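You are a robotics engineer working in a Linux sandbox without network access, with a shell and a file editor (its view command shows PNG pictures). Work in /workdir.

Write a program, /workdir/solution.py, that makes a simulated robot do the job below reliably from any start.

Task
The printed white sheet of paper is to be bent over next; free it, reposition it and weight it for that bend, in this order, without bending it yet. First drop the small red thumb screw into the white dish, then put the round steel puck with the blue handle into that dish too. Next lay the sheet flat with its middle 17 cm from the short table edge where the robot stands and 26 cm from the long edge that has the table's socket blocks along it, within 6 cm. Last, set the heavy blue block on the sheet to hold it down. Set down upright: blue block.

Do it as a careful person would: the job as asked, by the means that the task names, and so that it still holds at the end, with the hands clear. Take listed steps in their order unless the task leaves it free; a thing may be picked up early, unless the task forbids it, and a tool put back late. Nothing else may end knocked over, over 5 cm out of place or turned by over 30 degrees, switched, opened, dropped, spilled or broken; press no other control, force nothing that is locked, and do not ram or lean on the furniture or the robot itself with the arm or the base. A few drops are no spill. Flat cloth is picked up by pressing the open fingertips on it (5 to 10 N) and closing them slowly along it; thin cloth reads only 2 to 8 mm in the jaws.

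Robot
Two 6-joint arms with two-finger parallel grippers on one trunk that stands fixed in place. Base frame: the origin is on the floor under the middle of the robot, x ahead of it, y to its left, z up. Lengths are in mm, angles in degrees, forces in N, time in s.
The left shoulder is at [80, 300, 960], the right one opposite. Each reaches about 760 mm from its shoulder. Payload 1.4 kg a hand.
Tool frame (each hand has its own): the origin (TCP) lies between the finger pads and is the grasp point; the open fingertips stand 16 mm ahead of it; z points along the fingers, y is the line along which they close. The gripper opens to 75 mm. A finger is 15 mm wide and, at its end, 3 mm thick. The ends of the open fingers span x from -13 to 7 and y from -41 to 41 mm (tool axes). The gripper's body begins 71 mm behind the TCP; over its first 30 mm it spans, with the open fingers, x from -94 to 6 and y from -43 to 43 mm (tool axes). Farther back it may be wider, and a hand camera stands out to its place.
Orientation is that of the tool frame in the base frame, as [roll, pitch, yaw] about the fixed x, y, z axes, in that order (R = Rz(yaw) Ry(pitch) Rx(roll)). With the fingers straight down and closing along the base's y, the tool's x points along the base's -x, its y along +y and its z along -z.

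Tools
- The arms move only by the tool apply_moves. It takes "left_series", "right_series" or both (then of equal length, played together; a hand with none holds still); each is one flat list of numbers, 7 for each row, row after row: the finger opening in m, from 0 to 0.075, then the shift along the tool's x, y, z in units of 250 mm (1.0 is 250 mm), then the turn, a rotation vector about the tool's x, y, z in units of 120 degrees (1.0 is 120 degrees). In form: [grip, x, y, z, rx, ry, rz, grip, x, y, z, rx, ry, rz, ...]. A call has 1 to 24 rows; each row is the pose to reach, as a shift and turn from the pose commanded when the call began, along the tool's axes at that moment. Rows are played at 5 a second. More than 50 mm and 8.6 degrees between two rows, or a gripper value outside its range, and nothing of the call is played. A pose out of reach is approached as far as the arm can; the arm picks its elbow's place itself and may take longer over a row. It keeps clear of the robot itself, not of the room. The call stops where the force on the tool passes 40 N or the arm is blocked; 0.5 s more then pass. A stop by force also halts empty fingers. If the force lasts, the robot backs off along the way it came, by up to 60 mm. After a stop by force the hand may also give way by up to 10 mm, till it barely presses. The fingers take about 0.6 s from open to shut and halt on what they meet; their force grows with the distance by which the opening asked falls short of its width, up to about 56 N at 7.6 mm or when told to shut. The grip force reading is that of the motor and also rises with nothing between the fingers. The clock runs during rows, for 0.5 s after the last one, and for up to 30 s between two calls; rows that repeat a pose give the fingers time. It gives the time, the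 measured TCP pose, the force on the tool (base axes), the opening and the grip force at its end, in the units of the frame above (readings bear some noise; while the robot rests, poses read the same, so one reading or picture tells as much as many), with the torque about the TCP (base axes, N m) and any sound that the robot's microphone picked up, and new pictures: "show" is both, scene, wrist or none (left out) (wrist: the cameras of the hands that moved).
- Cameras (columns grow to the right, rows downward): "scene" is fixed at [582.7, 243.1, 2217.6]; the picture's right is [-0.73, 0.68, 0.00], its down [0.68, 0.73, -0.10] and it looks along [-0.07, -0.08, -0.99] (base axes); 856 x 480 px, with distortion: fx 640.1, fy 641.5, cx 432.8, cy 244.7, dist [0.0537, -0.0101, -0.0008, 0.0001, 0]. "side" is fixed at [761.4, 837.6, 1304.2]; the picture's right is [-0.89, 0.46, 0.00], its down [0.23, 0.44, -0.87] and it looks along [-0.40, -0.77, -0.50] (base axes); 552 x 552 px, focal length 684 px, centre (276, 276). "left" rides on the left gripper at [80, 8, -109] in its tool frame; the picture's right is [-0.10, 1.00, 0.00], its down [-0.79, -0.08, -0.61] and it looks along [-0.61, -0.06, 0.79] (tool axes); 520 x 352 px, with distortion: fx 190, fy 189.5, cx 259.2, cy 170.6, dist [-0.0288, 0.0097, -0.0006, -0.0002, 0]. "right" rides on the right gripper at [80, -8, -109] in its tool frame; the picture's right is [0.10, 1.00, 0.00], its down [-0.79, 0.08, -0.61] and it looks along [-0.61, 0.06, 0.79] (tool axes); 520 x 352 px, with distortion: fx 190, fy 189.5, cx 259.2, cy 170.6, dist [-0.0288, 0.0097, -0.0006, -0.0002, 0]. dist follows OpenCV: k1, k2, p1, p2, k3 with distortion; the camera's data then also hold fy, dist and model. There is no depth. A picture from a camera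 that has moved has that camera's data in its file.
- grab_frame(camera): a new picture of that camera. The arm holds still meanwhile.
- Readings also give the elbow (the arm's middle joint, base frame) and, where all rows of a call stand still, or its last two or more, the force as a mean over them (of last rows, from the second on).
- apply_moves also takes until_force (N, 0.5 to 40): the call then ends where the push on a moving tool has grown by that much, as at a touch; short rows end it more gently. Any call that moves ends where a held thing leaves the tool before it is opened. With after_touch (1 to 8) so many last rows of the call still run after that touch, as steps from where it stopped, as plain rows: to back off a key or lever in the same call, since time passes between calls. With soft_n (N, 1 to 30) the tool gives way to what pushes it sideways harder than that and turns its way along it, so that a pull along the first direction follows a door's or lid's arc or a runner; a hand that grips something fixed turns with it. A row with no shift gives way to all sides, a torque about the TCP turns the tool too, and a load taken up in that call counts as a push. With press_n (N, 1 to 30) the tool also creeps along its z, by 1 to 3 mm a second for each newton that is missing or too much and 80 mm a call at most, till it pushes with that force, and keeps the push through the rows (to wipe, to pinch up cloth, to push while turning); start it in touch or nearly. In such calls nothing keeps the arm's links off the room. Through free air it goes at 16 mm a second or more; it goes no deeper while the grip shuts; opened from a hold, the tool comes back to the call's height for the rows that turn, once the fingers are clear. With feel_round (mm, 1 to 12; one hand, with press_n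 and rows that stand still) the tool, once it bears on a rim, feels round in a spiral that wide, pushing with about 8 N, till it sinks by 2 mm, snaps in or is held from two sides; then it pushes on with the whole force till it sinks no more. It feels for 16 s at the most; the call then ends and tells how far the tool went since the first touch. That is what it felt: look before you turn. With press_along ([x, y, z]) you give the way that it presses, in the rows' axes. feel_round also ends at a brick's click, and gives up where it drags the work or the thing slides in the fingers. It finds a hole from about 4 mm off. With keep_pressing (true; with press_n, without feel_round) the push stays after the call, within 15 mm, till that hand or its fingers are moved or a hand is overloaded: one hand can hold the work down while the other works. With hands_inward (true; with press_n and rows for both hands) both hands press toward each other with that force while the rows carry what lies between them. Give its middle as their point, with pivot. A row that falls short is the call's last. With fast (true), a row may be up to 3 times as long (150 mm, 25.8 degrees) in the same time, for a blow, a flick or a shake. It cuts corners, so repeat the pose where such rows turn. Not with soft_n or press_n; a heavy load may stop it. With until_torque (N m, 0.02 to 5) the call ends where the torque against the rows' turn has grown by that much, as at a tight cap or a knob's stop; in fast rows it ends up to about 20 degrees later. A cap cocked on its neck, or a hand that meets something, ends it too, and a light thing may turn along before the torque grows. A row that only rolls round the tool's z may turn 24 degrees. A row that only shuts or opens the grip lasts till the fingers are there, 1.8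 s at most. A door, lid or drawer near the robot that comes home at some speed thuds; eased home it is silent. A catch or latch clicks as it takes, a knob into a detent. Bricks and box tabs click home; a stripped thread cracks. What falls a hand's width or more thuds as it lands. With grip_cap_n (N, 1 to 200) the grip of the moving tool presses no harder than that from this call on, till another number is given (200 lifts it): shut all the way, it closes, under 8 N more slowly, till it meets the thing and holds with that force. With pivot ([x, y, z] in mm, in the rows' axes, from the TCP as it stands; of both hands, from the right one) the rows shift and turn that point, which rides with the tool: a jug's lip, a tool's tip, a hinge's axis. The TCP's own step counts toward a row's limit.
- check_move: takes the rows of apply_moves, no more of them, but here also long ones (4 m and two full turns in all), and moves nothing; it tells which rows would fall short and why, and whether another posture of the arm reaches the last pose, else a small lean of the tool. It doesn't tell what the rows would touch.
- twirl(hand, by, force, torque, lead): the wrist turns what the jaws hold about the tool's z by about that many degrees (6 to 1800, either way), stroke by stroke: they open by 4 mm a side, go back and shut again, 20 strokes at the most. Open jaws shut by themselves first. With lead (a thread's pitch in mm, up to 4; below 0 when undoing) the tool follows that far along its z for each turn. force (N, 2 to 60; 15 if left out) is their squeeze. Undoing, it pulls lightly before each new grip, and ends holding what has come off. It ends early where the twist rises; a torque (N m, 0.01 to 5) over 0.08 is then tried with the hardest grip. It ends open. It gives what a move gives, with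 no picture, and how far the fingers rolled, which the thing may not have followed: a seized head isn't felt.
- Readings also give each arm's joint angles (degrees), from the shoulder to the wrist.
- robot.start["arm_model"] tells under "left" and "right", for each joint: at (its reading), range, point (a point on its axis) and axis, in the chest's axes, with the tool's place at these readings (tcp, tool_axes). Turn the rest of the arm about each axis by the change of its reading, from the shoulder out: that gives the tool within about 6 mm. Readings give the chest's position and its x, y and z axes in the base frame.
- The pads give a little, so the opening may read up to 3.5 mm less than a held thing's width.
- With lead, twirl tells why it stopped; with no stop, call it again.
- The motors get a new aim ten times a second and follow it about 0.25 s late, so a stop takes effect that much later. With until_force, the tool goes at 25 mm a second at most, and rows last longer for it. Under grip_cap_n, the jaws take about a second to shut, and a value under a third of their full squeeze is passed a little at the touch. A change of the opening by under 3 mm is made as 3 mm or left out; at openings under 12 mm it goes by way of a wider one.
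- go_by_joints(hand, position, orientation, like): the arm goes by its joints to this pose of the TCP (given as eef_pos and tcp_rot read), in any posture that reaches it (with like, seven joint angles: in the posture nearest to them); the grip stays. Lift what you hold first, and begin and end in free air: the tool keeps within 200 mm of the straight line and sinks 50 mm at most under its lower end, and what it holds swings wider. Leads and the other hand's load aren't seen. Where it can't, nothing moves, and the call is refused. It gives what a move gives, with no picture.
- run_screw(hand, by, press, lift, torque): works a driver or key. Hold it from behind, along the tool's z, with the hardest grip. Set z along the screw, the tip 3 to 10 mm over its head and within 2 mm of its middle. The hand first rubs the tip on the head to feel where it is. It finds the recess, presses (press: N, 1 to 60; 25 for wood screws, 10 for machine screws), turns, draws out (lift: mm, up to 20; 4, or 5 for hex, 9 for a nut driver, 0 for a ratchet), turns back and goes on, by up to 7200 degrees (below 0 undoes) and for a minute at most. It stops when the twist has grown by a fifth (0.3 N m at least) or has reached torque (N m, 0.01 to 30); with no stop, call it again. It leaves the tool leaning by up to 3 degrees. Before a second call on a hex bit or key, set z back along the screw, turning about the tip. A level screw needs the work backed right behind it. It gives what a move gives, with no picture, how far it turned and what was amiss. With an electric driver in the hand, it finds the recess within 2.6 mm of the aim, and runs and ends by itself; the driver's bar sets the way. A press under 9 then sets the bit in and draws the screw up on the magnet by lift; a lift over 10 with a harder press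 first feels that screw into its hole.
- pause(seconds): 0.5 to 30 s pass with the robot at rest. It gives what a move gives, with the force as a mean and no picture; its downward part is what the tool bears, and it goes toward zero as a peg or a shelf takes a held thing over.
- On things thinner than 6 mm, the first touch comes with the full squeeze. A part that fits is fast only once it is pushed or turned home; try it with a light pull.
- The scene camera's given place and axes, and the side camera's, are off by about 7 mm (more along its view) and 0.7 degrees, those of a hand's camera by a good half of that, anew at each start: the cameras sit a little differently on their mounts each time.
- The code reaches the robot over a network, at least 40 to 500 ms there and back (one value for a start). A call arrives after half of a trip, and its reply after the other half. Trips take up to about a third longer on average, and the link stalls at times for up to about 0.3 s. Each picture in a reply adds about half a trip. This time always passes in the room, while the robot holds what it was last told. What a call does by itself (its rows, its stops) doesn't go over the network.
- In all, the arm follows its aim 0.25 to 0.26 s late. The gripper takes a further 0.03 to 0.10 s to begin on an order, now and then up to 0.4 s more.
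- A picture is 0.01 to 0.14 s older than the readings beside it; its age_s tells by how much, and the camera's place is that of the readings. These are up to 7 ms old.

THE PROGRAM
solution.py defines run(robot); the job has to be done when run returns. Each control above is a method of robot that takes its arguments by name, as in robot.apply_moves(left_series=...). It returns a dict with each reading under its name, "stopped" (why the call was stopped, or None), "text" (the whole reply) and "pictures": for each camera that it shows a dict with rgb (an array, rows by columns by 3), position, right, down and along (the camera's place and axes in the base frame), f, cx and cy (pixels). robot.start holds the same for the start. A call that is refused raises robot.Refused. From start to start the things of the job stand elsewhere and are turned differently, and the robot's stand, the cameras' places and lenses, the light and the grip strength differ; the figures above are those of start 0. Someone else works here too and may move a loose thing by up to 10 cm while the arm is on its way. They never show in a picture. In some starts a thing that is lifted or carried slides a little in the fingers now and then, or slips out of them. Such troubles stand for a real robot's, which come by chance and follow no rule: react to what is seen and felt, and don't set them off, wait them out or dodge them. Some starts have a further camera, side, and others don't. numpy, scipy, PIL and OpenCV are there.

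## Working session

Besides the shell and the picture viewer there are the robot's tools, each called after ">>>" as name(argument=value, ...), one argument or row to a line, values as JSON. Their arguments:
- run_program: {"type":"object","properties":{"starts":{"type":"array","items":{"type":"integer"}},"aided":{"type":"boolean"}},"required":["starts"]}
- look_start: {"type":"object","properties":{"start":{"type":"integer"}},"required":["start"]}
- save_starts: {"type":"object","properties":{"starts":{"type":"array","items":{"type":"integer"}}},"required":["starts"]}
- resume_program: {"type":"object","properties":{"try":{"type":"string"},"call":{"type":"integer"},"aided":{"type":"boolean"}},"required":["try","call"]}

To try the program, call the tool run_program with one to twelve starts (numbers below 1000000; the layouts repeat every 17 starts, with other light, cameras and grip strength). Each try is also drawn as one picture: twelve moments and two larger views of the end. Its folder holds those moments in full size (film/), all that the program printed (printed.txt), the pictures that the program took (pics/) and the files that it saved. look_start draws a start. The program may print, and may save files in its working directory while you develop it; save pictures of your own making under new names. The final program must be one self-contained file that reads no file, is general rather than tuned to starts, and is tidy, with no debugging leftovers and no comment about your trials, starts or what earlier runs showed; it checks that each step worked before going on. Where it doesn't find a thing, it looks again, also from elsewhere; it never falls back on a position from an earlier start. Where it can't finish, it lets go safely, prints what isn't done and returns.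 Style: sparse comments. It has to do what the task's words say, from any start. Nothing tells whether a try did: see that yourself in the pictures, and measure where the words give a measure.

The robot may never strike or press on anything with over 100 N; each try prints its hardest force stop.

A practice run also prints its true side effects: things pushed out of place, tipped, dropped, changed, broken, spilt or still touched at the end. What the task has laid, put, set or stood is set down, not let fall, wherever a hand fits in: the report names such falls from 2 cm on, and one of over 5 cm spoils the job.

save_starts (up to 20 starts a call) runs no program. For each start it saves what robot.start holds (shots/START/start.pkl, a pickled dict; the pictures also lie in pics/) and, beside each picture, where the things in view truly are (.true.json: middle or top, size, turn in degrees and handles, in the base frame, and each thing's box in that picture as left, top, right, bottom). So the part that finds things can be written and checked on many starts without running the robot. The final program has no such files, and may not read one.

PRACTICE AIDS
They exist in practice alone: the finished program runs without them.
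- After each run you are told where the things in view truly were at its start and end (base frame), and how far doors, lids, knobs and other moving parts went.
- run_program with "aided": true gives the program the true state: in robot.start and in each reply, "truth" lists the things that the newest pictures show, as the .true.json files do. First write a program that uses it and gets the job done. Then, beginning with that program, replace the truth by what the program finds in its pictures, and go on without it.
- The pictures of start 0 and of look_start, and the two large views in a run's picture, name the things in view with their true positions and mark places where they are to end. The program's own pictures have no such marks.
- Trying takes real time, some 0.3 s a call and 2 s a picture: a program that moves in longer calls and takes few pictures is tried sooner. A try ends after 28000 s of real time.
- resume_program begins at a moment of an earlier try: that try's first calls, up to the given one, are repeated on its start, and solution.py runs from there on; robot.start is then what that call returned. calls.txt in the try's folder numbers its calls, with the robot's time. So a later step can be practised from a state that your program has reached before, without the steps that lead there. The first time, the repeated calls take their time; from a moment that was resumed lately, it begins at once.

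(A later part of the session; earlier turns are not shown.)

```bash
cd /workdir && wc -l src/*.py && cat src/a_vision.py
```

```text
  436 src/a_vision.py
  244 src/b_hand.py
  455 src/c_job.py
   34 src/dev.py
 1169 total
"""Clear a sheet of paper, slide it to its place and weight it with a block.

The table's grid of holes serves as a ruler: every camera is located against it,
which removes the errors of the camera mounts and of the arms' own readings.
Lengths are in mm and angles in degrees, in the base frame unless said otherwise.
"""
from contextlib import suppress
from dataclasses import dataclass
from functools import partial
from itertools import product

import cv2
import numpy as np
from numpy.linalg import norm
from scipy import ndimage
from scipy.optimize import least_squares
from scipy.spatial import cKDTree
from scipy.spatial.transform import Rotation

TABLE_Z = 800.0
PITCH = 25.0
WORK_DEPTH = 400.0
GOAL_FROM_CORNER = np.array([170.0, 260.0])
SHEET_HALF = np.array([105.0, 148.5])
DISH_RADIUS, DISH_HEIGHT, DISH_FLOOR = 46.5, 52.0, 4.0
UP = np.array([0.0, 0.0, 1.0])


def turn(vector):
    return Rotation.from_rotvec(vector, degrees=True).as_matrix()


def turn_vector(matrix):
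    return Rotation.from_matrix(matrix).as_rotvec(degrees=True)


def bearing(vector):
    return np.degrees(np.arctan2(vector[1], vector[0]))


def wrap(value, period):
    return (value + period / 2) % period - period / 2


def whole_holes(vector):
    return np.r_[np.round(vector[:2] / PITCH) * PITCH, 0]


def circle(count):
    angles = np.linspace(0, 2 * np.pi, count, endpoint=False)
    return np.c_[np.cos(angles), np.sin(angles)]


def cylinder(radius, low, high):
    return np.array([[*(radius * xy), z] for xy in circle(20) for z in (low, high)])


def bevelled_box(half, bevel):
    corners = np.array(list(product((-1, 1), repeat=3)))
    return np.vstack([corners * (np.array(half) - bevel * (1 - face)) for face in np.eye(3)])


@dataclass
class Kind:
    body: np.ndarray    # the coloured part, about its own middle
    rests: list         # ways to lie on the table, upright first: (lean, height of that middle)
    radius: float
    height: float
    round: bool = True

    def points(self, pos, yaw, upright):
        return self.body @ (turn(UP * yaw) @ turn([0, self.rests[not upright][0], 0])).T + pos


KINDS = {
    "screw": Kind(cylinder(11, -4.5, 4.5), [(0, 4.5), (97, 11.5)], 12, 28),
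    "puck": Kind(cylinder(10, -19.5, 19.5), [(0, 28.5), (106, 15.5)], 22, 52),
    "block": Kind(bevelled_box([25, 29, 22], 2), [(0, 22)], 37, 55, round=False),
}
BLOCK_DISC = cylinder(20, 22, 33)


@dataclass
class Thing:
    pos: np.ndarray
    yaw: float = 0.0
    upright: bool = True
    misfit: float = 0.0
    in_dish: bool = False


# ---------------------------------------------------------------- cameras

class View:
    """A picture with its lens and the pose of its camera."""

    def __init__(self, picture):
        self.rgb = picture["rgb"][..., :3].astype(np.float32)
        self.grey = np.log(self.rgb.mean(2) + 15)
        self.white = np.full(3, 145.0)
        self.pos = np.array(picture["position"], float)
        axes = np.array([picture["right"], picture["down"], picture["along"]], float).T
        self.axes = turn(turn_vector(axes))
        self.focal = np.array([picture["f"], picture.get("fy", picture["f"])], float)
        self.centre = np.array([picture["cx"], picture["cy"]], float)
        self.dist = np.array(picture.get("dist", np.zeros(5)), float)
        self.holes = np.zeros((0, 3))

    def shift(self, step):
        self.pos, self.holes = self.pos + step, self.holes + step

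    def lens(self, local):
        depth = np.maximum(local[..., 2], 1.0)
        x, y = np.clip(local[..., 0] / depth, -9, 9), np.clip(local[..., 1] / depth, -9, 9)
        k1, k2, p1, p2, k3 = self.dist
        r2 = np.minimum(x * x + y * y, 3.5)
        gain = 1 + r2 * (k1 + r2 * (k2 + r2 * k3))
        u = x * gain + 2 * p1 * x * y + p2 * (r2 + 2 * x * x)
        v = y * gain + p1 * (r2 + 2 * y * y) + 2 * p2 * x * y
        return np.stack([u, v], -1) * self.focal + self.centre

    def project(self, points):
        return self.lens((np.asarray(points, float) - self.pos) @ self.axes)

    def rays(self, pixels):
        matrix = np.eye(3)
        matrix[:2, :2], matrix[:2, 2] = np.diag(self.focal), self.centre
        flat = cv2.undistortPoints(np.array(pixels, float).reshape(-1, 1, 2), matrix, self.dist)[:, 0]
        return np.c_[flat, np.ones(len(flat))] @ self.axes.T

    def on_level(self, pixels, height=0.0):
        rays = self.rays(pixels)
        return self.pos + rays * (TABLE_Z + height - self.pos[2]) / np.minimum(rays[:, 2:], -1e-3)

    def shows(self, points, border=1):
        pixels = self.project(points)
        return np.all((pixels >= border) & (pixels < np.array(self.grey.shape[::-1]) - 1 - border), -1)

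    def sample(self, image, points):
        pixels = self.project(points).astype(np.float32)
        return cv2.remap(image, pixels[..., 0], pixels[..., 1], cv2.INTER_LINEAR,
                         borderMode=cv2.BORDER_REPLICATE)


def level_grid(low, high, step, height=0.0):
    x, y = np.meshgrid(np.arange(low[0], high[0], step), np.arange(low[1], high[1], step), indexing="ij")
    return np.stack([x, y, np.full(x.shape, TABLE_Z + height)], -1)


def dark_dots(view):
    """Pixels of small round dark spots, the clearest first."""
    response = 0
    for sigma in (1.2, 2.0):
        smooth = cv2.GaussianBlur(view.grey, (0, 0), sigma)
        uu, vv, uv = (cv2.Sobel(smooth, -1, *order) / 4 for order in ((2, 0), (0, 2), (1, 1)))
        response = response + sigma ** 2 / 2 * ((uu + vv) / 2 - 1.15 * np.hypot((uu - vv) / 2, uv))
    peaks = (response == ndimage.maximum_filter(response, 5)) & (response > 0.018)
    peaks &= cv2.GaussianBlur(view.grey, (0, 0), 4) > np.log(75)
    v, u = np.array(np.nonzero(peaks[2:-2, 2:-2])) + 2
    top = response[v, u]

    def offset(before, after):
        return 0.5 * (before - after) / np.minimum(before - 2 * top + after, -1e-9)

    pixels = np.c_[u + offset(response[v, u - 1], response[v, u + 1]),
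                   v + offset(response[v - 1, u], response[v + 1, u])]
    return pixels[np.argsort(-top)]


def grid_guesses(rays, height, doubt):
    """Camera poses (turn, place over a hole) that put most of the rays on a square grid."""
    scales, yaws = np.linspace(-0.012, 0.012, 17) * doubt, np.radians(np.linspace(-doubt, doubt, 21))
    warps = np.exp(scales[:, None] + 1j * yaws).ravel()
    weights = np.linspace(1, 0.4, len(rays), dtype=np.float32)
    guesses = []
    for tilt in product(np.linspace(-doubt, doubt, 13), repeat=2):
        tipped = rays @ turn([*tilt, 0]).T
        spots = (tipped[:, 0] + 1j * tipped[:, 1]) * height / np.maximum(-tipped[:, 2], 1e-3)
        phase = (warps[:, None] * spots * (2 * np.pi / PITCH)).astype(np.complex64)
        waves = np.array([np.cos(p) @ weights + 1j * (np.sin(p) @ weights) for p in (phase.real, phase.imag)])
        scores = np.abs(waves).prod(0)
        k = scores.argmax()
        rotation = turn_vector(turn(UP * np.angle(warps[k], deg=True)) @ turn([*tilt, 0]))
        place = -np.angle(waves[:, k]) * PITCH / (2 * np.pi)
        guesses.append((scores[k], np.r_[rotation, place, height * abs(warps[k])]))
    return [pose for _, pose in sorted(guesses, key=lambda guess: -guess[0])[:4]]


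def fit_to_grid(view, grid_origin, doubt, reach):
    """Correct the view's pose by the table's holes; False if too few are seen."""
    pixels = dark_dots(view)
    if len(pixels) < 24:
        return False
    spots = view.on_level(pixels)
    near = (norm(spots - view.pos, axis=1) < reach) & np.all(np.abs(spots[:, :2] - [610, 0]) < [280, 600], 1)
    if near.sum() < 24:
        return False
    pixels = pixels[near]
    rays = view.rays(pixels)
    best_pose, best_holes = None, []
    for pose in grid_guesses(rays[:70], view.pos[2] - TABLE_Z, doubt):
        for tolerance, count in ((5, 70), (4, None), (3, None), (2.5, None)):
            turned = rays[:count] @ turn(pose[:3]).T
            spots = pose[3:5] + turned[:, :2] * pose[5] / np.maximum(-turned[:, 2:], 1e-3)
            hit = norm(wrap(spots, PITCH), axis=1) < tolerance
            if hit.sum() < 10:
                break
            holes = np.c_[np.round(spots[hit] / PITCH) * PITCH, np.zeros(hit.sum())]
            seen = pixels[:count][hit]
            fit = least_squares(lambda p: (view.lens((holes - p[3:]) @ turn(p[:3]) @ view.axes) - seen).ravel(),
                                pose, loss="cauchy", f_scale=0.4, max_nfev=30)
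            pose = fit.x
        else:
            holes = holes[norm(fit.fun.reshape(-1, 2), axis=1) < 0.7]
            if len(holes) > len(best_holes):
                best_pose, best_holes = pose, holes
    view.dev = (len(best_holes), len(pixels))  #DEV
    if len(best_holes) < 20 + 0.04 * len(pixels) or np.abs(best_pose[:3]).max() > 1.3 * doubt:
        return False
    shift = wrap(best_pose[3:5] + grid_origin - view.pos[:2], PITCH)
    view.pos = np.r_[view.pos[:2] + shift, TABLE_Z + best_pose[5]]
    view.axes = turn(best_pose[:3]) @ view.axes
    view.holes = best_holes + view.pos - best_pose[3:]
    view.white = np.median(view.sample(view.rgb, view.holes[None] + [PITCH / 2, PITCH / 4, 0])[0], 0)
    return True


FINGER_TIP = np.array([5.7, 39.5, 14.0])
FINGER_OUTLINE = np.array([[-20, 0], [-14, -1.2], [-8, -1.8], [-1, -1.7], [0, -0.9], [0, 0.8],
                           [-2, 2.7], [-8, 7.9], [-20, 17.9]])


def fit_mount(view, place, axes):
    """The camera's place in the tool frame, from the open fingertips, and how well they matched."""
    step, corner = 0.25, np.array([-16.75, -8.5])
    shape = np.ones((88, 112), np.float32)
    cv2.fillPoly(shape, [np.round((FINGER_OUTLINE - corner)[:, ::-1] / step).astype(np.int32)], 0)
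    shape = cv2.GaussianBlur(shape, (0, 0), 2.5)
    plane = level_grid([-28, 17], [28, 73], step, FINGER_TIP[2] - TABLE_Z)
    lines, through, scores = 0, 0, []
    for mirror in ([1, 1, 1], [1, -1, 1]):
        patch = view.sample(view.grey, (plane * mirror - place) @ axes @ view.axes.T + view.pos)
        _, score, _, (column, row) = cv2.minMaxLoc(cv2.matchTemplate(patch, shape, cv2.TM_CCOEFF_NORMED))
        ray = (plane[row, column] - [*corner, 0]) * mirror - place
        across = np.eye(3) - np.outer(ray, ray) / (ray @ ray)
        lines, through = lines + across, through + across @ (FINGER_TIP * mirror)
        scores.append(score)
    return np.linalg.solve(lines, through), min(scores)


# ---------------------------------------------------------------- finding things

def find_table_edge(view, axis, sign):
    """The x or y at which the top ends: beyond its last holes, a plain margin meets the warmer floor."""
    places = sign * view.holes[:, axis]
    lines, counts = np.unique(np.round(places, 1), return_counts=True)
    if not np.any(counts >= 3):
        return None
    last = lines[counts >= 3].max()
    steps = np.arange(12.0, 72.0)
    points = view.holes[np.abs(places - last) < 1, None] + sign * np.eye(3)[axis] * steps[:, None]
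    points = points[view.shows(points).all(1)]
    if len(points) < 2:
        return None
    profile = np.median(np.log(view.sample(view.rgb, points) + 15), 0)
    warmth, grey = profile[:, 0] - profile[:, 2], profile.mean(1)
    change = ndimage.gaussian_filter1d(warmth[8:] - warmth[:-8], 1.5)
    at = change.argmax()
    if change[at] < 0.1 or at < 16 or np.ptp(grey[:at - 2]) > 0.2:
        return None
    return sign * (last + steps[at + 4])


def colour_margin(view, name):
    """Positive where the picture has the colour of the named thing."""
    r, g, b = np.moveaxis(cv2.GaussianBlur(view.rgb, (0, 0), 0.7) / view.white.astype(np.float32), 2, 0)
    if name == "screw":
        return np.minimum(r - 2 * g + b, r - g) - 0.2
    if name == "puck":
        return np.minimum(b - 1.15 * r - 0.15, b - g - 0.17)
    return np.minimum.reduce([b - 1.15 * r - 0.035, 0.3 * (0.85 - g), 0.3 - (b - g)])


def coloured_patches(view, name):
    """Outlines, in pixels, of the patches of the thing's colour, the largest first."""
    margin = cv2.resize(colour_margin(view, name), None, fx=3, fy=3, interpolation=cv2.INTER_LINEAR)
    mask = cv2.morphologyEx((margin > 0).astype(np.uint8), cv2.MORPH_OPEN, np.ones((3, 3), np.uint8))
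    contours = cv2.findContours(mask, cv2.RETR_EXTERNAL, cv2.CHAIN_APPROX_SIMPLE)[0]
    outlines = [(contour[:, 0].astype(np.float32) - 1) / 3 for contour in contours]
    return sorted((o for o in outlines if cv2.contourArea(o) > 3), key=cv2.contourArea, reverse=True)


def fit_outline(view, outline, kind, upright):
    """Lay the body on the table so that its picture has the given outline."""
    sides = circle(32).T
    extents = (outline @ sides).max(0)
    start = view.on_level((outline.min(0) + outline.max(0)) / 2, kind.rests[not upright][1])[0]
    pixel_size = (start - view.pos) @ view.axes[:, 2] / view.focal[0]
    upward = view.project(start + UP) - view.project(start)
    # The disc on top of the block hides its far corners.
    weights = np.where(kind.round | (upward @ sides < 0.25 * norm(upward)), 1, 0.15)

    def misfit(p):
        drawn = view.project(kind.points([p[0], p[1], start[2]], p[2], upright))
        return np.r_[((drawn @ sides).max(0) + p[3] - extents) * weights, np.full(8, p[3])] * pixel_size

    yaws = range(0, 360, 60) if not upright else [0] if kind.round else range(0, 180, 30)
    fit = min((least_squares(misfit, [*start[:2], yaw, 0], loss="soft_l1", max_nfev=25) for yaw in yaws),
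              key=lambda f: f.cost)
    return Thing(np.r_[fit.x[:2], start[2]], fit.x[2], upright, np.abs(fit.fun).mean())


def find_coloured(view, name, low, high, known=None):
    """The best match for the screw, the puck or the block within the bounds; in doubt it stands as known."""
    kind, found = KINDS[name], []
    patches = coloured_patches(view, name)
    while patches and cv2.contourArea(patches[0]) > 14:
        parts = [patches.pop(0)]
        spot = view.on_level((parts[0].min(0) + parts[0].max(0)) / 2, kind.rests[0][1])[0]
        if np.any(spot[:2] < low) or np.any(spot[:2] > high):
            continue
        drawn = cv2.convexHull(view.project(kind.body + spot).astype(np.float32))
        others = []
        for patch in patches:
            belongs = cv2.minEnclosingCircle(np.vstack(parts + [patch]))[1] < cv2.minEnclosingCircle(drawn)[1]
            (parts if belongs else others).append(patch)
        patches = others
        if 0.15 < sum(map(cv2.contourArea, parts)) / max(cv2.contourArea(drawn), 1) < 3:
            found += [fit_outline(view, np.vstack(parts), kind, not lean) for lean, _ in kind.rests]
    view.found = found  #DEV
    found = [thing for thing in found if thing.misfit < 1.5 + 0.08 * kind.radius]
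    factor, handicap = (1.2, 0.3) if known is None else (1.15 if known.upright else 0.67, 0)
    return min(found, key=lambda t: t.misfit if t.upright else factor * t.misfit + handicap, default=None)


def fill_hull(image, pixels, value):
    cv2.fillConvexPoly(image, cv2.convexHull(np.round(pixels).astype(np.int32)), value)


def direction_to(view, name, thing, slack=20):
    """The direction in which the thing's expected silhouette is best filled by its colour."""
    if not view.shows(thing.pos):
        return None
    drawn = view.project(KINDS[name].points(thing.pos, thing.yaw, thing.upright))
    corner = np.floor(drawn.min(0))
    size = np.ceil(drawn.max(0) - corner).astype(int) + 1
    silhouette = np.zeros(size[::-1], np.float32)
    fill_hull(silhouette, drawn - corner, 1)
    if name == "block":
        fill_hull(silhouette, view.project(BLOCK_DISC + thing.pos) - corner, 0)
    mask = (colour_margin(view, name) > 0).astype(np.float32)
    window = cv2.warpAffine(mask, np.c_[np.eye(2), slack - corner], tuple(size + 2 * slack))
    filled = cv2.matchTemplate(window, silhouette, cv2.TM_CCORR) / silhouette.sum()
    view.dev = filled.max()  #DEV
    if filled.max() < 0.45:
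        return None
    shift = np.argwhere(filled > filled.max() - 0.02).mean(0)[::-1] - slack
    ray = view.rays(view.project(thing.pos) + shift)[0]
    return ray / norm(ray)


def disc_on_top(view, block):
    spots = np.c_[circle(12) * 9, np.full(12, BLOCK_DISC[:, 2].max())] + block.pos
    return np.mean(view.sample(colour_margin(view, "block"), spots[None]) > 0) < 0.6


def find_in_dish(view, name, dish):
    """The screw or the puck, where its colour shows through the dish's opening."""
    for outline in coloured_patches(view, name):
        middle = (outline.min(0) + outline.max(0)) / 2
        if cv2.contourArea(outline) > 8 and norm(view.on_level(middle, DISH_HEIGHT)[0] - dish.pos) < DISH_RADIUS:
            return Thing(view.on_level(middle, DISH_FLOOR + KINDS[name].rests[0][1])[0], in_dish=True)
    return None


def find_dish(view, low, high):
    """The bright ring of the rim's size, at the rim's height, that hides the holes behind it."""
    step, border = 2.0, 29
    points = level_grid(np.array(low) - border * step, np.array(high) + border * step, step, DISH_HEIGHT - 1)
    shown = view.shows(points)
    grey = cv2.GaussianBlur(view.sample(view.grey, points), (0, 0), 0.7)
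    slope = np.array(np.gradient(grey)) * shown
    slope /= np.hypot(norm(slope, axis=0), 0.015)
    offsets = np.mgrid[-border:border + 1, -border:border + 1] * step
    radius = np.maximum(norm(offsets, axis=0), 1)
    ring = np.exp(-0.5 * ((radius - DISH_RADIUS - 2) / 1.5) ** 2)
    score = -sum(cv2.filter2D(slope[k], -1, ring / ring.sum() * offsets[k] / radius) for k in (0, 1))

    colour = view.rgb / view.white
    plain = ((colour.min(2) > 0.55) & (colour.max(2) < 1.35 * colour.min(2))).astype(np.float32)
    inside = (radius < DISH_RADIUS - 4).astype(np.float32)
    score *= cv2.filter2D(view.sample(plain, points) * shown, -1, inside / inside.sum()) > 0.5
    if len(view.holes):
        holes = view.on_level(view.project(view.holes), DISH_HEIGHT - 1)
        score *= cKDTree(holes).query(points, k=2)[0][..., 1] > DISH_RADIUS - 4

    score, points = score[border:-border, border:-border], points[border:-border, border:-border]
    best = np.unravel_index(score.argmax(), score.shape)
    view.dev = (score[best], score[norm(points - points[best], axis=2) > 25].max(initial=0))  #DEV
    if score[best] < 0.36:
        return None
    weights = np.maximum(score - 0.8 * score[best], 0) * (norm(points - points[best], axis=2) < 8)
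    return Thing(np.tensordot(weights, points, 2) / weights.sum())


def find_sheet(view, low, high):
    """The rectangle of the sheet's size that hides the holes and is brighter than its surround."""
    step = 3.0
    middle = np.r_[(np.array(low) + high) / 2, TABLE_Z]
    half = norm(np.array(high) - low) / 2 + SHEET_HALF[1]
    square = level_grid([-half] * 2, [half] * 2, step, -TABLE_Z)
    bare = np.zeros_like(view.grey)
    for cell in view.project(view.holes[:, None] + np.c_[circle(8) * PITCH / 2, np.zeros(8)]):
        fill_hull(bare, cell, 1)
    best_score, best = 0, None
    for yaw in np.arange(-90, 90, 2.0):
        points = square @ turn(UP * yaw).T + middle
        grey = view.sample(view.grey, points)
        shown = view.shows(points)
        sides = []
        for axis in (0, 1):
            band = ndimage.uniform_filter1d(grey, 9, 1 - axis)
            rise = sum(np.roll(band, -k, axis) - np.roll(band, k, axis) for k in (1, 2)) / 2
            rise = np.tanh(rise / 0.3) * shown
            rise = ndimage.uniform_filter1d(rise, int(SHEET_HALF[1 - axis] / step) * 2 - 1, 1 - axis)
            reach = round(SHEET_HALF[axis] / step)
            sides += [np.roll(rise, reach, axis), -np.roll(rise, -reach, axis)]
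        score = np.sqrt(np.maximum(sides, 0)).mean(0)
        score *= np.all((points[..., :2] > low) & (points[..., :2] < high), -1)
        score -= ndimage.uniform_filter(view.sample(bare, points), (2 * SHEET_HALF / step).astype(int) - 6)
        at = np.unravel_index(score.argmax(), score.shape)
        if score[at] > best_score:
            best_score, best = score[at], Thing(points[at], yaw)
    view.dev = best_score  #DEV
    return best if best_score > 0.62 else None
```

```bash
cd /workdir && cat src/b_hand.py
```

```text
# ---------------------------------------------------------------- the hands

OPEN = 75.0
TRAVEL_Z = TABLE_Z + 120
ARM_STRETCH = 511.0
JOINT_GIVE = np.array([0.7, 0.7, 0.7, 0.7, 5.7, 5.7, 5.7]) / 1000   # degrees per N mm
FAULT_SPREAD = np.array([1, 1, 1, 1.5, 5, 3, 3, 20, 20, 20])        # seven joints, then a fixed shift
LOOK_SPREAD = np.array([2.5, 2.5, 2, 0.5, 0.5, 0.5])


class Trouble(Exception):
    """A step did not go as planned."""


@dataclass
class Load:
    name: str
    place: np.ndarray   # the middle of its foot, in the tool frame
    tilt: float
    origin: np.ndarray


def tool_axes(heading, tilt):
    """Fingers down, then tilted up toward the heading; they close along a level line."""
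    return turn(UP * heading) @ turn([0, -tilt, 0]) @ np.diag([-1.0, 1.0, -1.0])


def ahead(heading):
    return turn(UP * heading)[:, 0]


def hand_outline(gap):
    """Points on the underside of the fingers, the body and the camera, in the tool frame."""
    finger = [(6, 3, 16), (-12, 3, 16), (6, 8, -10), (-30, 6, -8), (6, 15, -35), (-55, 10, -35),
              (6, 24, -55), (-95, 8, -50)]
    points = [(x, side * (gap / 2 + y), z) for x, y, z in finger for side in (-1, 1)]
    points += [(x, y, z) for x, z in ((88, -106), (104, -122)) for y in (-20, 20)]
    return np.array(points + [(6, 0, -60), (45, 0, -118), (-145, 0, -135)], float)


class Hand:
    """One arm; pos and axes are its readings, corrected by what its camera has seen."""

    def __init__(self, robot, side):
        self.robot, self.side = robot, side
        self.model = {key: np.array(value) for key, value in robot.start["arm_model"][side].items()}
        self.joints = self.model["point"] + robot.start["chest position"]
        self.base = np.r_[self.joints[0, :2], self.joints[1, 2]]
        self.grip, self.load = OPEN, None
        self.read(robot.start)
        self.aim_pos, self.aim_axes = self.read_pos, self.read_axes
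        view = View(robot.start["pictures"][side])
        self.camera_place = self.read_axes.T @ (view.pos - self.read_pos)
        self.camera_axes = self.read_axes.T @ view.axes
        self.mounts, self.white = [], view.white
        self.normal, self.evidence = np.diag(FAULT_SPREAD ** -2.0), np.zeros(len(FAULT_SPREAD))
        self.trim = np.zeros(6)
        self.learn(np.zeros(6), slice(0, 3), 2)

    # ------------------------------------------------------------ where it is

    def read(self, reply):
        self.read_pos = np.array(reply[f"{self.side}_eef_pos"], float)
        self.read_axes = Rotation.from_euler("xyz", reply[f"{self.side}_tcp_rot"], degrees=True).as_matrix()
        self.gap = reply[f"{self.side}_finger_gap"]
        self.angles = reply[f"{self.side}_joint angles"]  #DEV
        rotation, shift, columns = np.eye(3), np.zeros(3), []
        for axis, point, angle in zip(self.model["axis"], self.joints, reply[f"{self.side}_joint angles"] - self.model["at"]):
            hinge, place = rotation @ axis, rotation @ point + shift
            columns.append(np.r_[np.radians(np.cross(hinge, self.read_pos - place)), hinge])
            rotation = rotation @ turn(axis * angle)
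            shift = place - rotation @ point
        self.jacobian = np.array(columns).T
        self.fault_effects = np.c_[self.jacobian, np.eye(6, 3)]

    def learn(self, error, rows, weight):
        """Explain these rows of the readings' error, with all earlier ones, by faults of the joints."""
        effects = (self.fault_effects / LOOK_SPREAD[:, None])[rows]
        self.normal += weight * effects.T @ effects
        self.evidence += weight * effects.T @ (error / LOOK_SPREAD)[rows]
        self.faults = np.linalg.solve(self.normal, self.evidence)

    @property
    def error(self):
        return self.fault_effects @ self.faults + self.trim

    @property
    def pos(self):
        return self.read_pos + self.error[:3]

    @property
    def axes(self):
        return turn(self.error[3:]) @ self.read_axes

    @property
    def heading(self):
        return bearing(self.axes[:, 1]) - 90

    @property
    def foot(self):
        return self.pos + self.axes @ self.load.place

    @property
    def mount(self):
        return np.median(self.mounts, 0) if self.mounts else self.camera_place

    def snap(self, picture=None):
        """A picture from the hand's camera, placed where the hand is thought to be."""
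        if picture is None:
            reply = self.robot.grab_frame(camera=self.side)
            picture = reply["pictures"][self.side]
            dev_frame(reply)  #DEV
        view = View(picture)
        if self.gap > OPEN - 1:
            mount, score = fit_mount(view, self.camera_place, self.camera_axes)
            if score > 0.8:
                self.mounts.append(mount)
        view.pos, view.axes, view.white = self.pos + self.axes @ self.mount, self.axes @ self.camera_axes, self.white
        dev_view(self, view)  #DEV
        return view

    def measure(self, view, grid_origin):
        """The error of the readings, up to whole holes; None if the view shows too few of them."""
        if not any(fit_to_grid(view, grid_origin, doubt, 450) for doubt in (4, 11)):
            return None
        axes, self.white = view.axes @ self.camera_axes.T, view.white
        return np.r_[view.pos - axes @ self.mount - self.read_pos, turn_vector(axes @ self.read_axes.T)]

    def look(self, grid_origin, picture=None):
        """A picture whose holes correct the hand's pose."""
        view = self.snap(picture)
        error = self.measure(view, grid_origin)
        before = self.error  #DEV
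        if error is not None:
            weight = min(len(view.holes) / 80, 1) ** 2 * (1 if self.mounts else 0.2)
            self.learn(error, slice(2, 6), weight)
            step = whole_holes(self.error - error)
            view.shift(step)
            error[:3] += step
            self.learn(error, slice(0, 2), weight)
            self.trim += error - self.error
        dev_look(self, view, before)  #DEV
        return view

    def stretch(self, pos, axes):
        """Distance from shoulder to wrist at this pose; infinite if the wrist cannot take it."""
        centre = pos - self.faults[-3:] + axes @ [-44.5, 0, -166] - self.base
        outward = ahead(bearing(centre))
        along = np.array([axes[:, 2] @ outward, axes[2, 2]])
        wrist = np.array([centre @ outward - 20, centre[2]]) - 74 * along / norm(along)
        distance = norm(wrist)
        forearm = bearing(wrist) - np.degrees(np.arccos(min(distance / 516, 1))) - 14
        if abs(forearm - bearing(along)) > 82 or abs(wrap(bearing(axes[:, 1]) - 90 - bearing(outward), 360)) > 100:
            return np.inf
        return distance

    # ------------------------------------------------------------ moving

    def move(self, *poses, grip=None, pace=30.0, hold=0, **options):
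        """Go through the (position, axes) poses at up to `pace` mm a row.

        The motors' aim keeps its present lead over the arm, which is what bears a load.
        """
        self.grip = self.grip if grip is None else grip
        stops = [(self.pos, self.axes), *poses]
        places = np.array([np.r_[pos - self.pos, turn_vector(axes @ self.axes.T)] for pos, axes in stops])
        legs = np.diff(places, axis=0)
        times = np.r_[0, np.cumsum(np.maximum(norm(legs[:, :3], axis=1) / pace, norm(legs[:, 3:], axis=1) / 6) + 1e-6)]
        count = int(np.ceil(times[-1]))
        speeds = np.r_[0.3, 0.7, np.ones(count - 2), 0.7, 0.3] if count > 1 else np.ones(2)
        moments = np.r_[np.cumsum(speeds) / speeds.sum(), np.ones(hold)] * times[-1]
        lead, lead_turn = self.aim_pos - self.read_pos, turn_vector(self.aim_axes @ self.read_axes.T)
        aims = []
        for row in np.array([np.interp(moments, times, column) for column in places.T]).T:
            pos = self.read_pos + row[:3]
            swing = turn(UP * (bearing(pos - self.base) - bearing(self.read_pos - self.base)))
            aims.append((pos + swing @ lead, turn(swing @ lead_turn) @ turn(row[3:]) @ self.read_axes))
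        for first in range(0, len(aims), 24):
            self.play(aims[first:first + 24], options)

    def play(self, aims, options):
        series = []
        for pos, axes in aims:
            series += [self.grip / 1000, *(self.aim_axes.T @ (pos - self.aim_pos) / 250),
                       *(turn_vector(self.aim_axes.T @ axes) / 120)]
        reply = self.robot.apply_moves(**{f"{self.side}_series": [float(v) for v in series]}, **options)
        self.read(reply)
        step = aims[-1][0] - self.aim_pos  #DEV
        self.aim_pos, self.aim_axes = aims[-1]
        dev_move(self, step, reply)  #DEV
        if reply["stopped"]:
            self.aim_pos, self.aim_axes = self.read_pos, self.read_axes
            raise Trouble(f"the {self.side} arm stopped: {reply['stopped']}")

    def shift(self, vector, **options):
        self.move((self.pos + vector, self.axes), **options)

    def set_grip(self, gap, **options):
        self.shift(np.zeros(3), grip=min(gap, OPEN), hold=3, **options)

    def exert(self, force):
        """Lead the soft joints by as much as makes the tool push with this much more force."""
        lead = self.jacobian @ (JOINT_GIVE * (force @ np.degrees(self.jacobian[:3])))
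        self.move((self.pos + lead[:3], turn(lead[3:]) @ self.axes), pace=12)

    def relax(self):
        """Take the aim back to where the arm is, so that it neither pushes nor springs."""
        self.move((self.pos + self.read_pos - self.aim_pos, self.read_axes @ self.aim_axes.T @ self.axes), pace=10)

    def mark_slack(self):
        """Note that the arm hangs free, so that its aim is where it reads."""
        self.aim_pos = self.read_pos
        if norm(turn_vector(self.aim_axes @ self.read_axes.T)) > 3:
            self.aim_axes = self.read_axes

    def lower(self, depth):
        """Sink in small steps; True where something holds the hand up within this depth."""
        start, axes, slack = self.pos, self.axes, 14.0
        while self.pos[2] > start[2] - depth:
            height = self.pos[2]
            self.move((np.r_[(start[:2] + self.pos[:2]) / 2, height - 5], axes))
            sunk = height - self.pos[2]
            slack = 7.0 if sunk > 3.5 else slack - 5 + sunk
            if slack < 0:
                return True
        return False

    def hover(self, place):
        """High over the place, or as near to it as the wrist allows, for a look at the table."""
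        heading, reach = bearing(place - self.base), np.clip(norm((place - self.base)[:2]), 330, 470)
        pos = np.r_[(self.base + reach * ahead(heading))[:2], TRAVEL_Z + 25]
        self.move((np.r_[self.pos[:2], pos[2]], self.axes), (pos, tool_axes(heading, 12)), grip=OPEN, pace=40)

    def park(self):
        """Up, and out to the side of the table."""
        heading = 50 * np.sign(self.base[1])
        home = np.r_[(self.base + 340 * ahead(heading))[:2], TRAVEL_Z + 20]
        if norm(self.pos - home) > 40:
            self.mark_slack()
            inward = -ahead(bearing(self.pos - self.base))
            above = self.pos + (UP + 0.25 * inward) * max(home[2] - self.pos[2], 0)
            self.move((above, self.axes), (home, tool_axes(heading, 15)), pace=40)
            self.trim = np.zeros(6)
```

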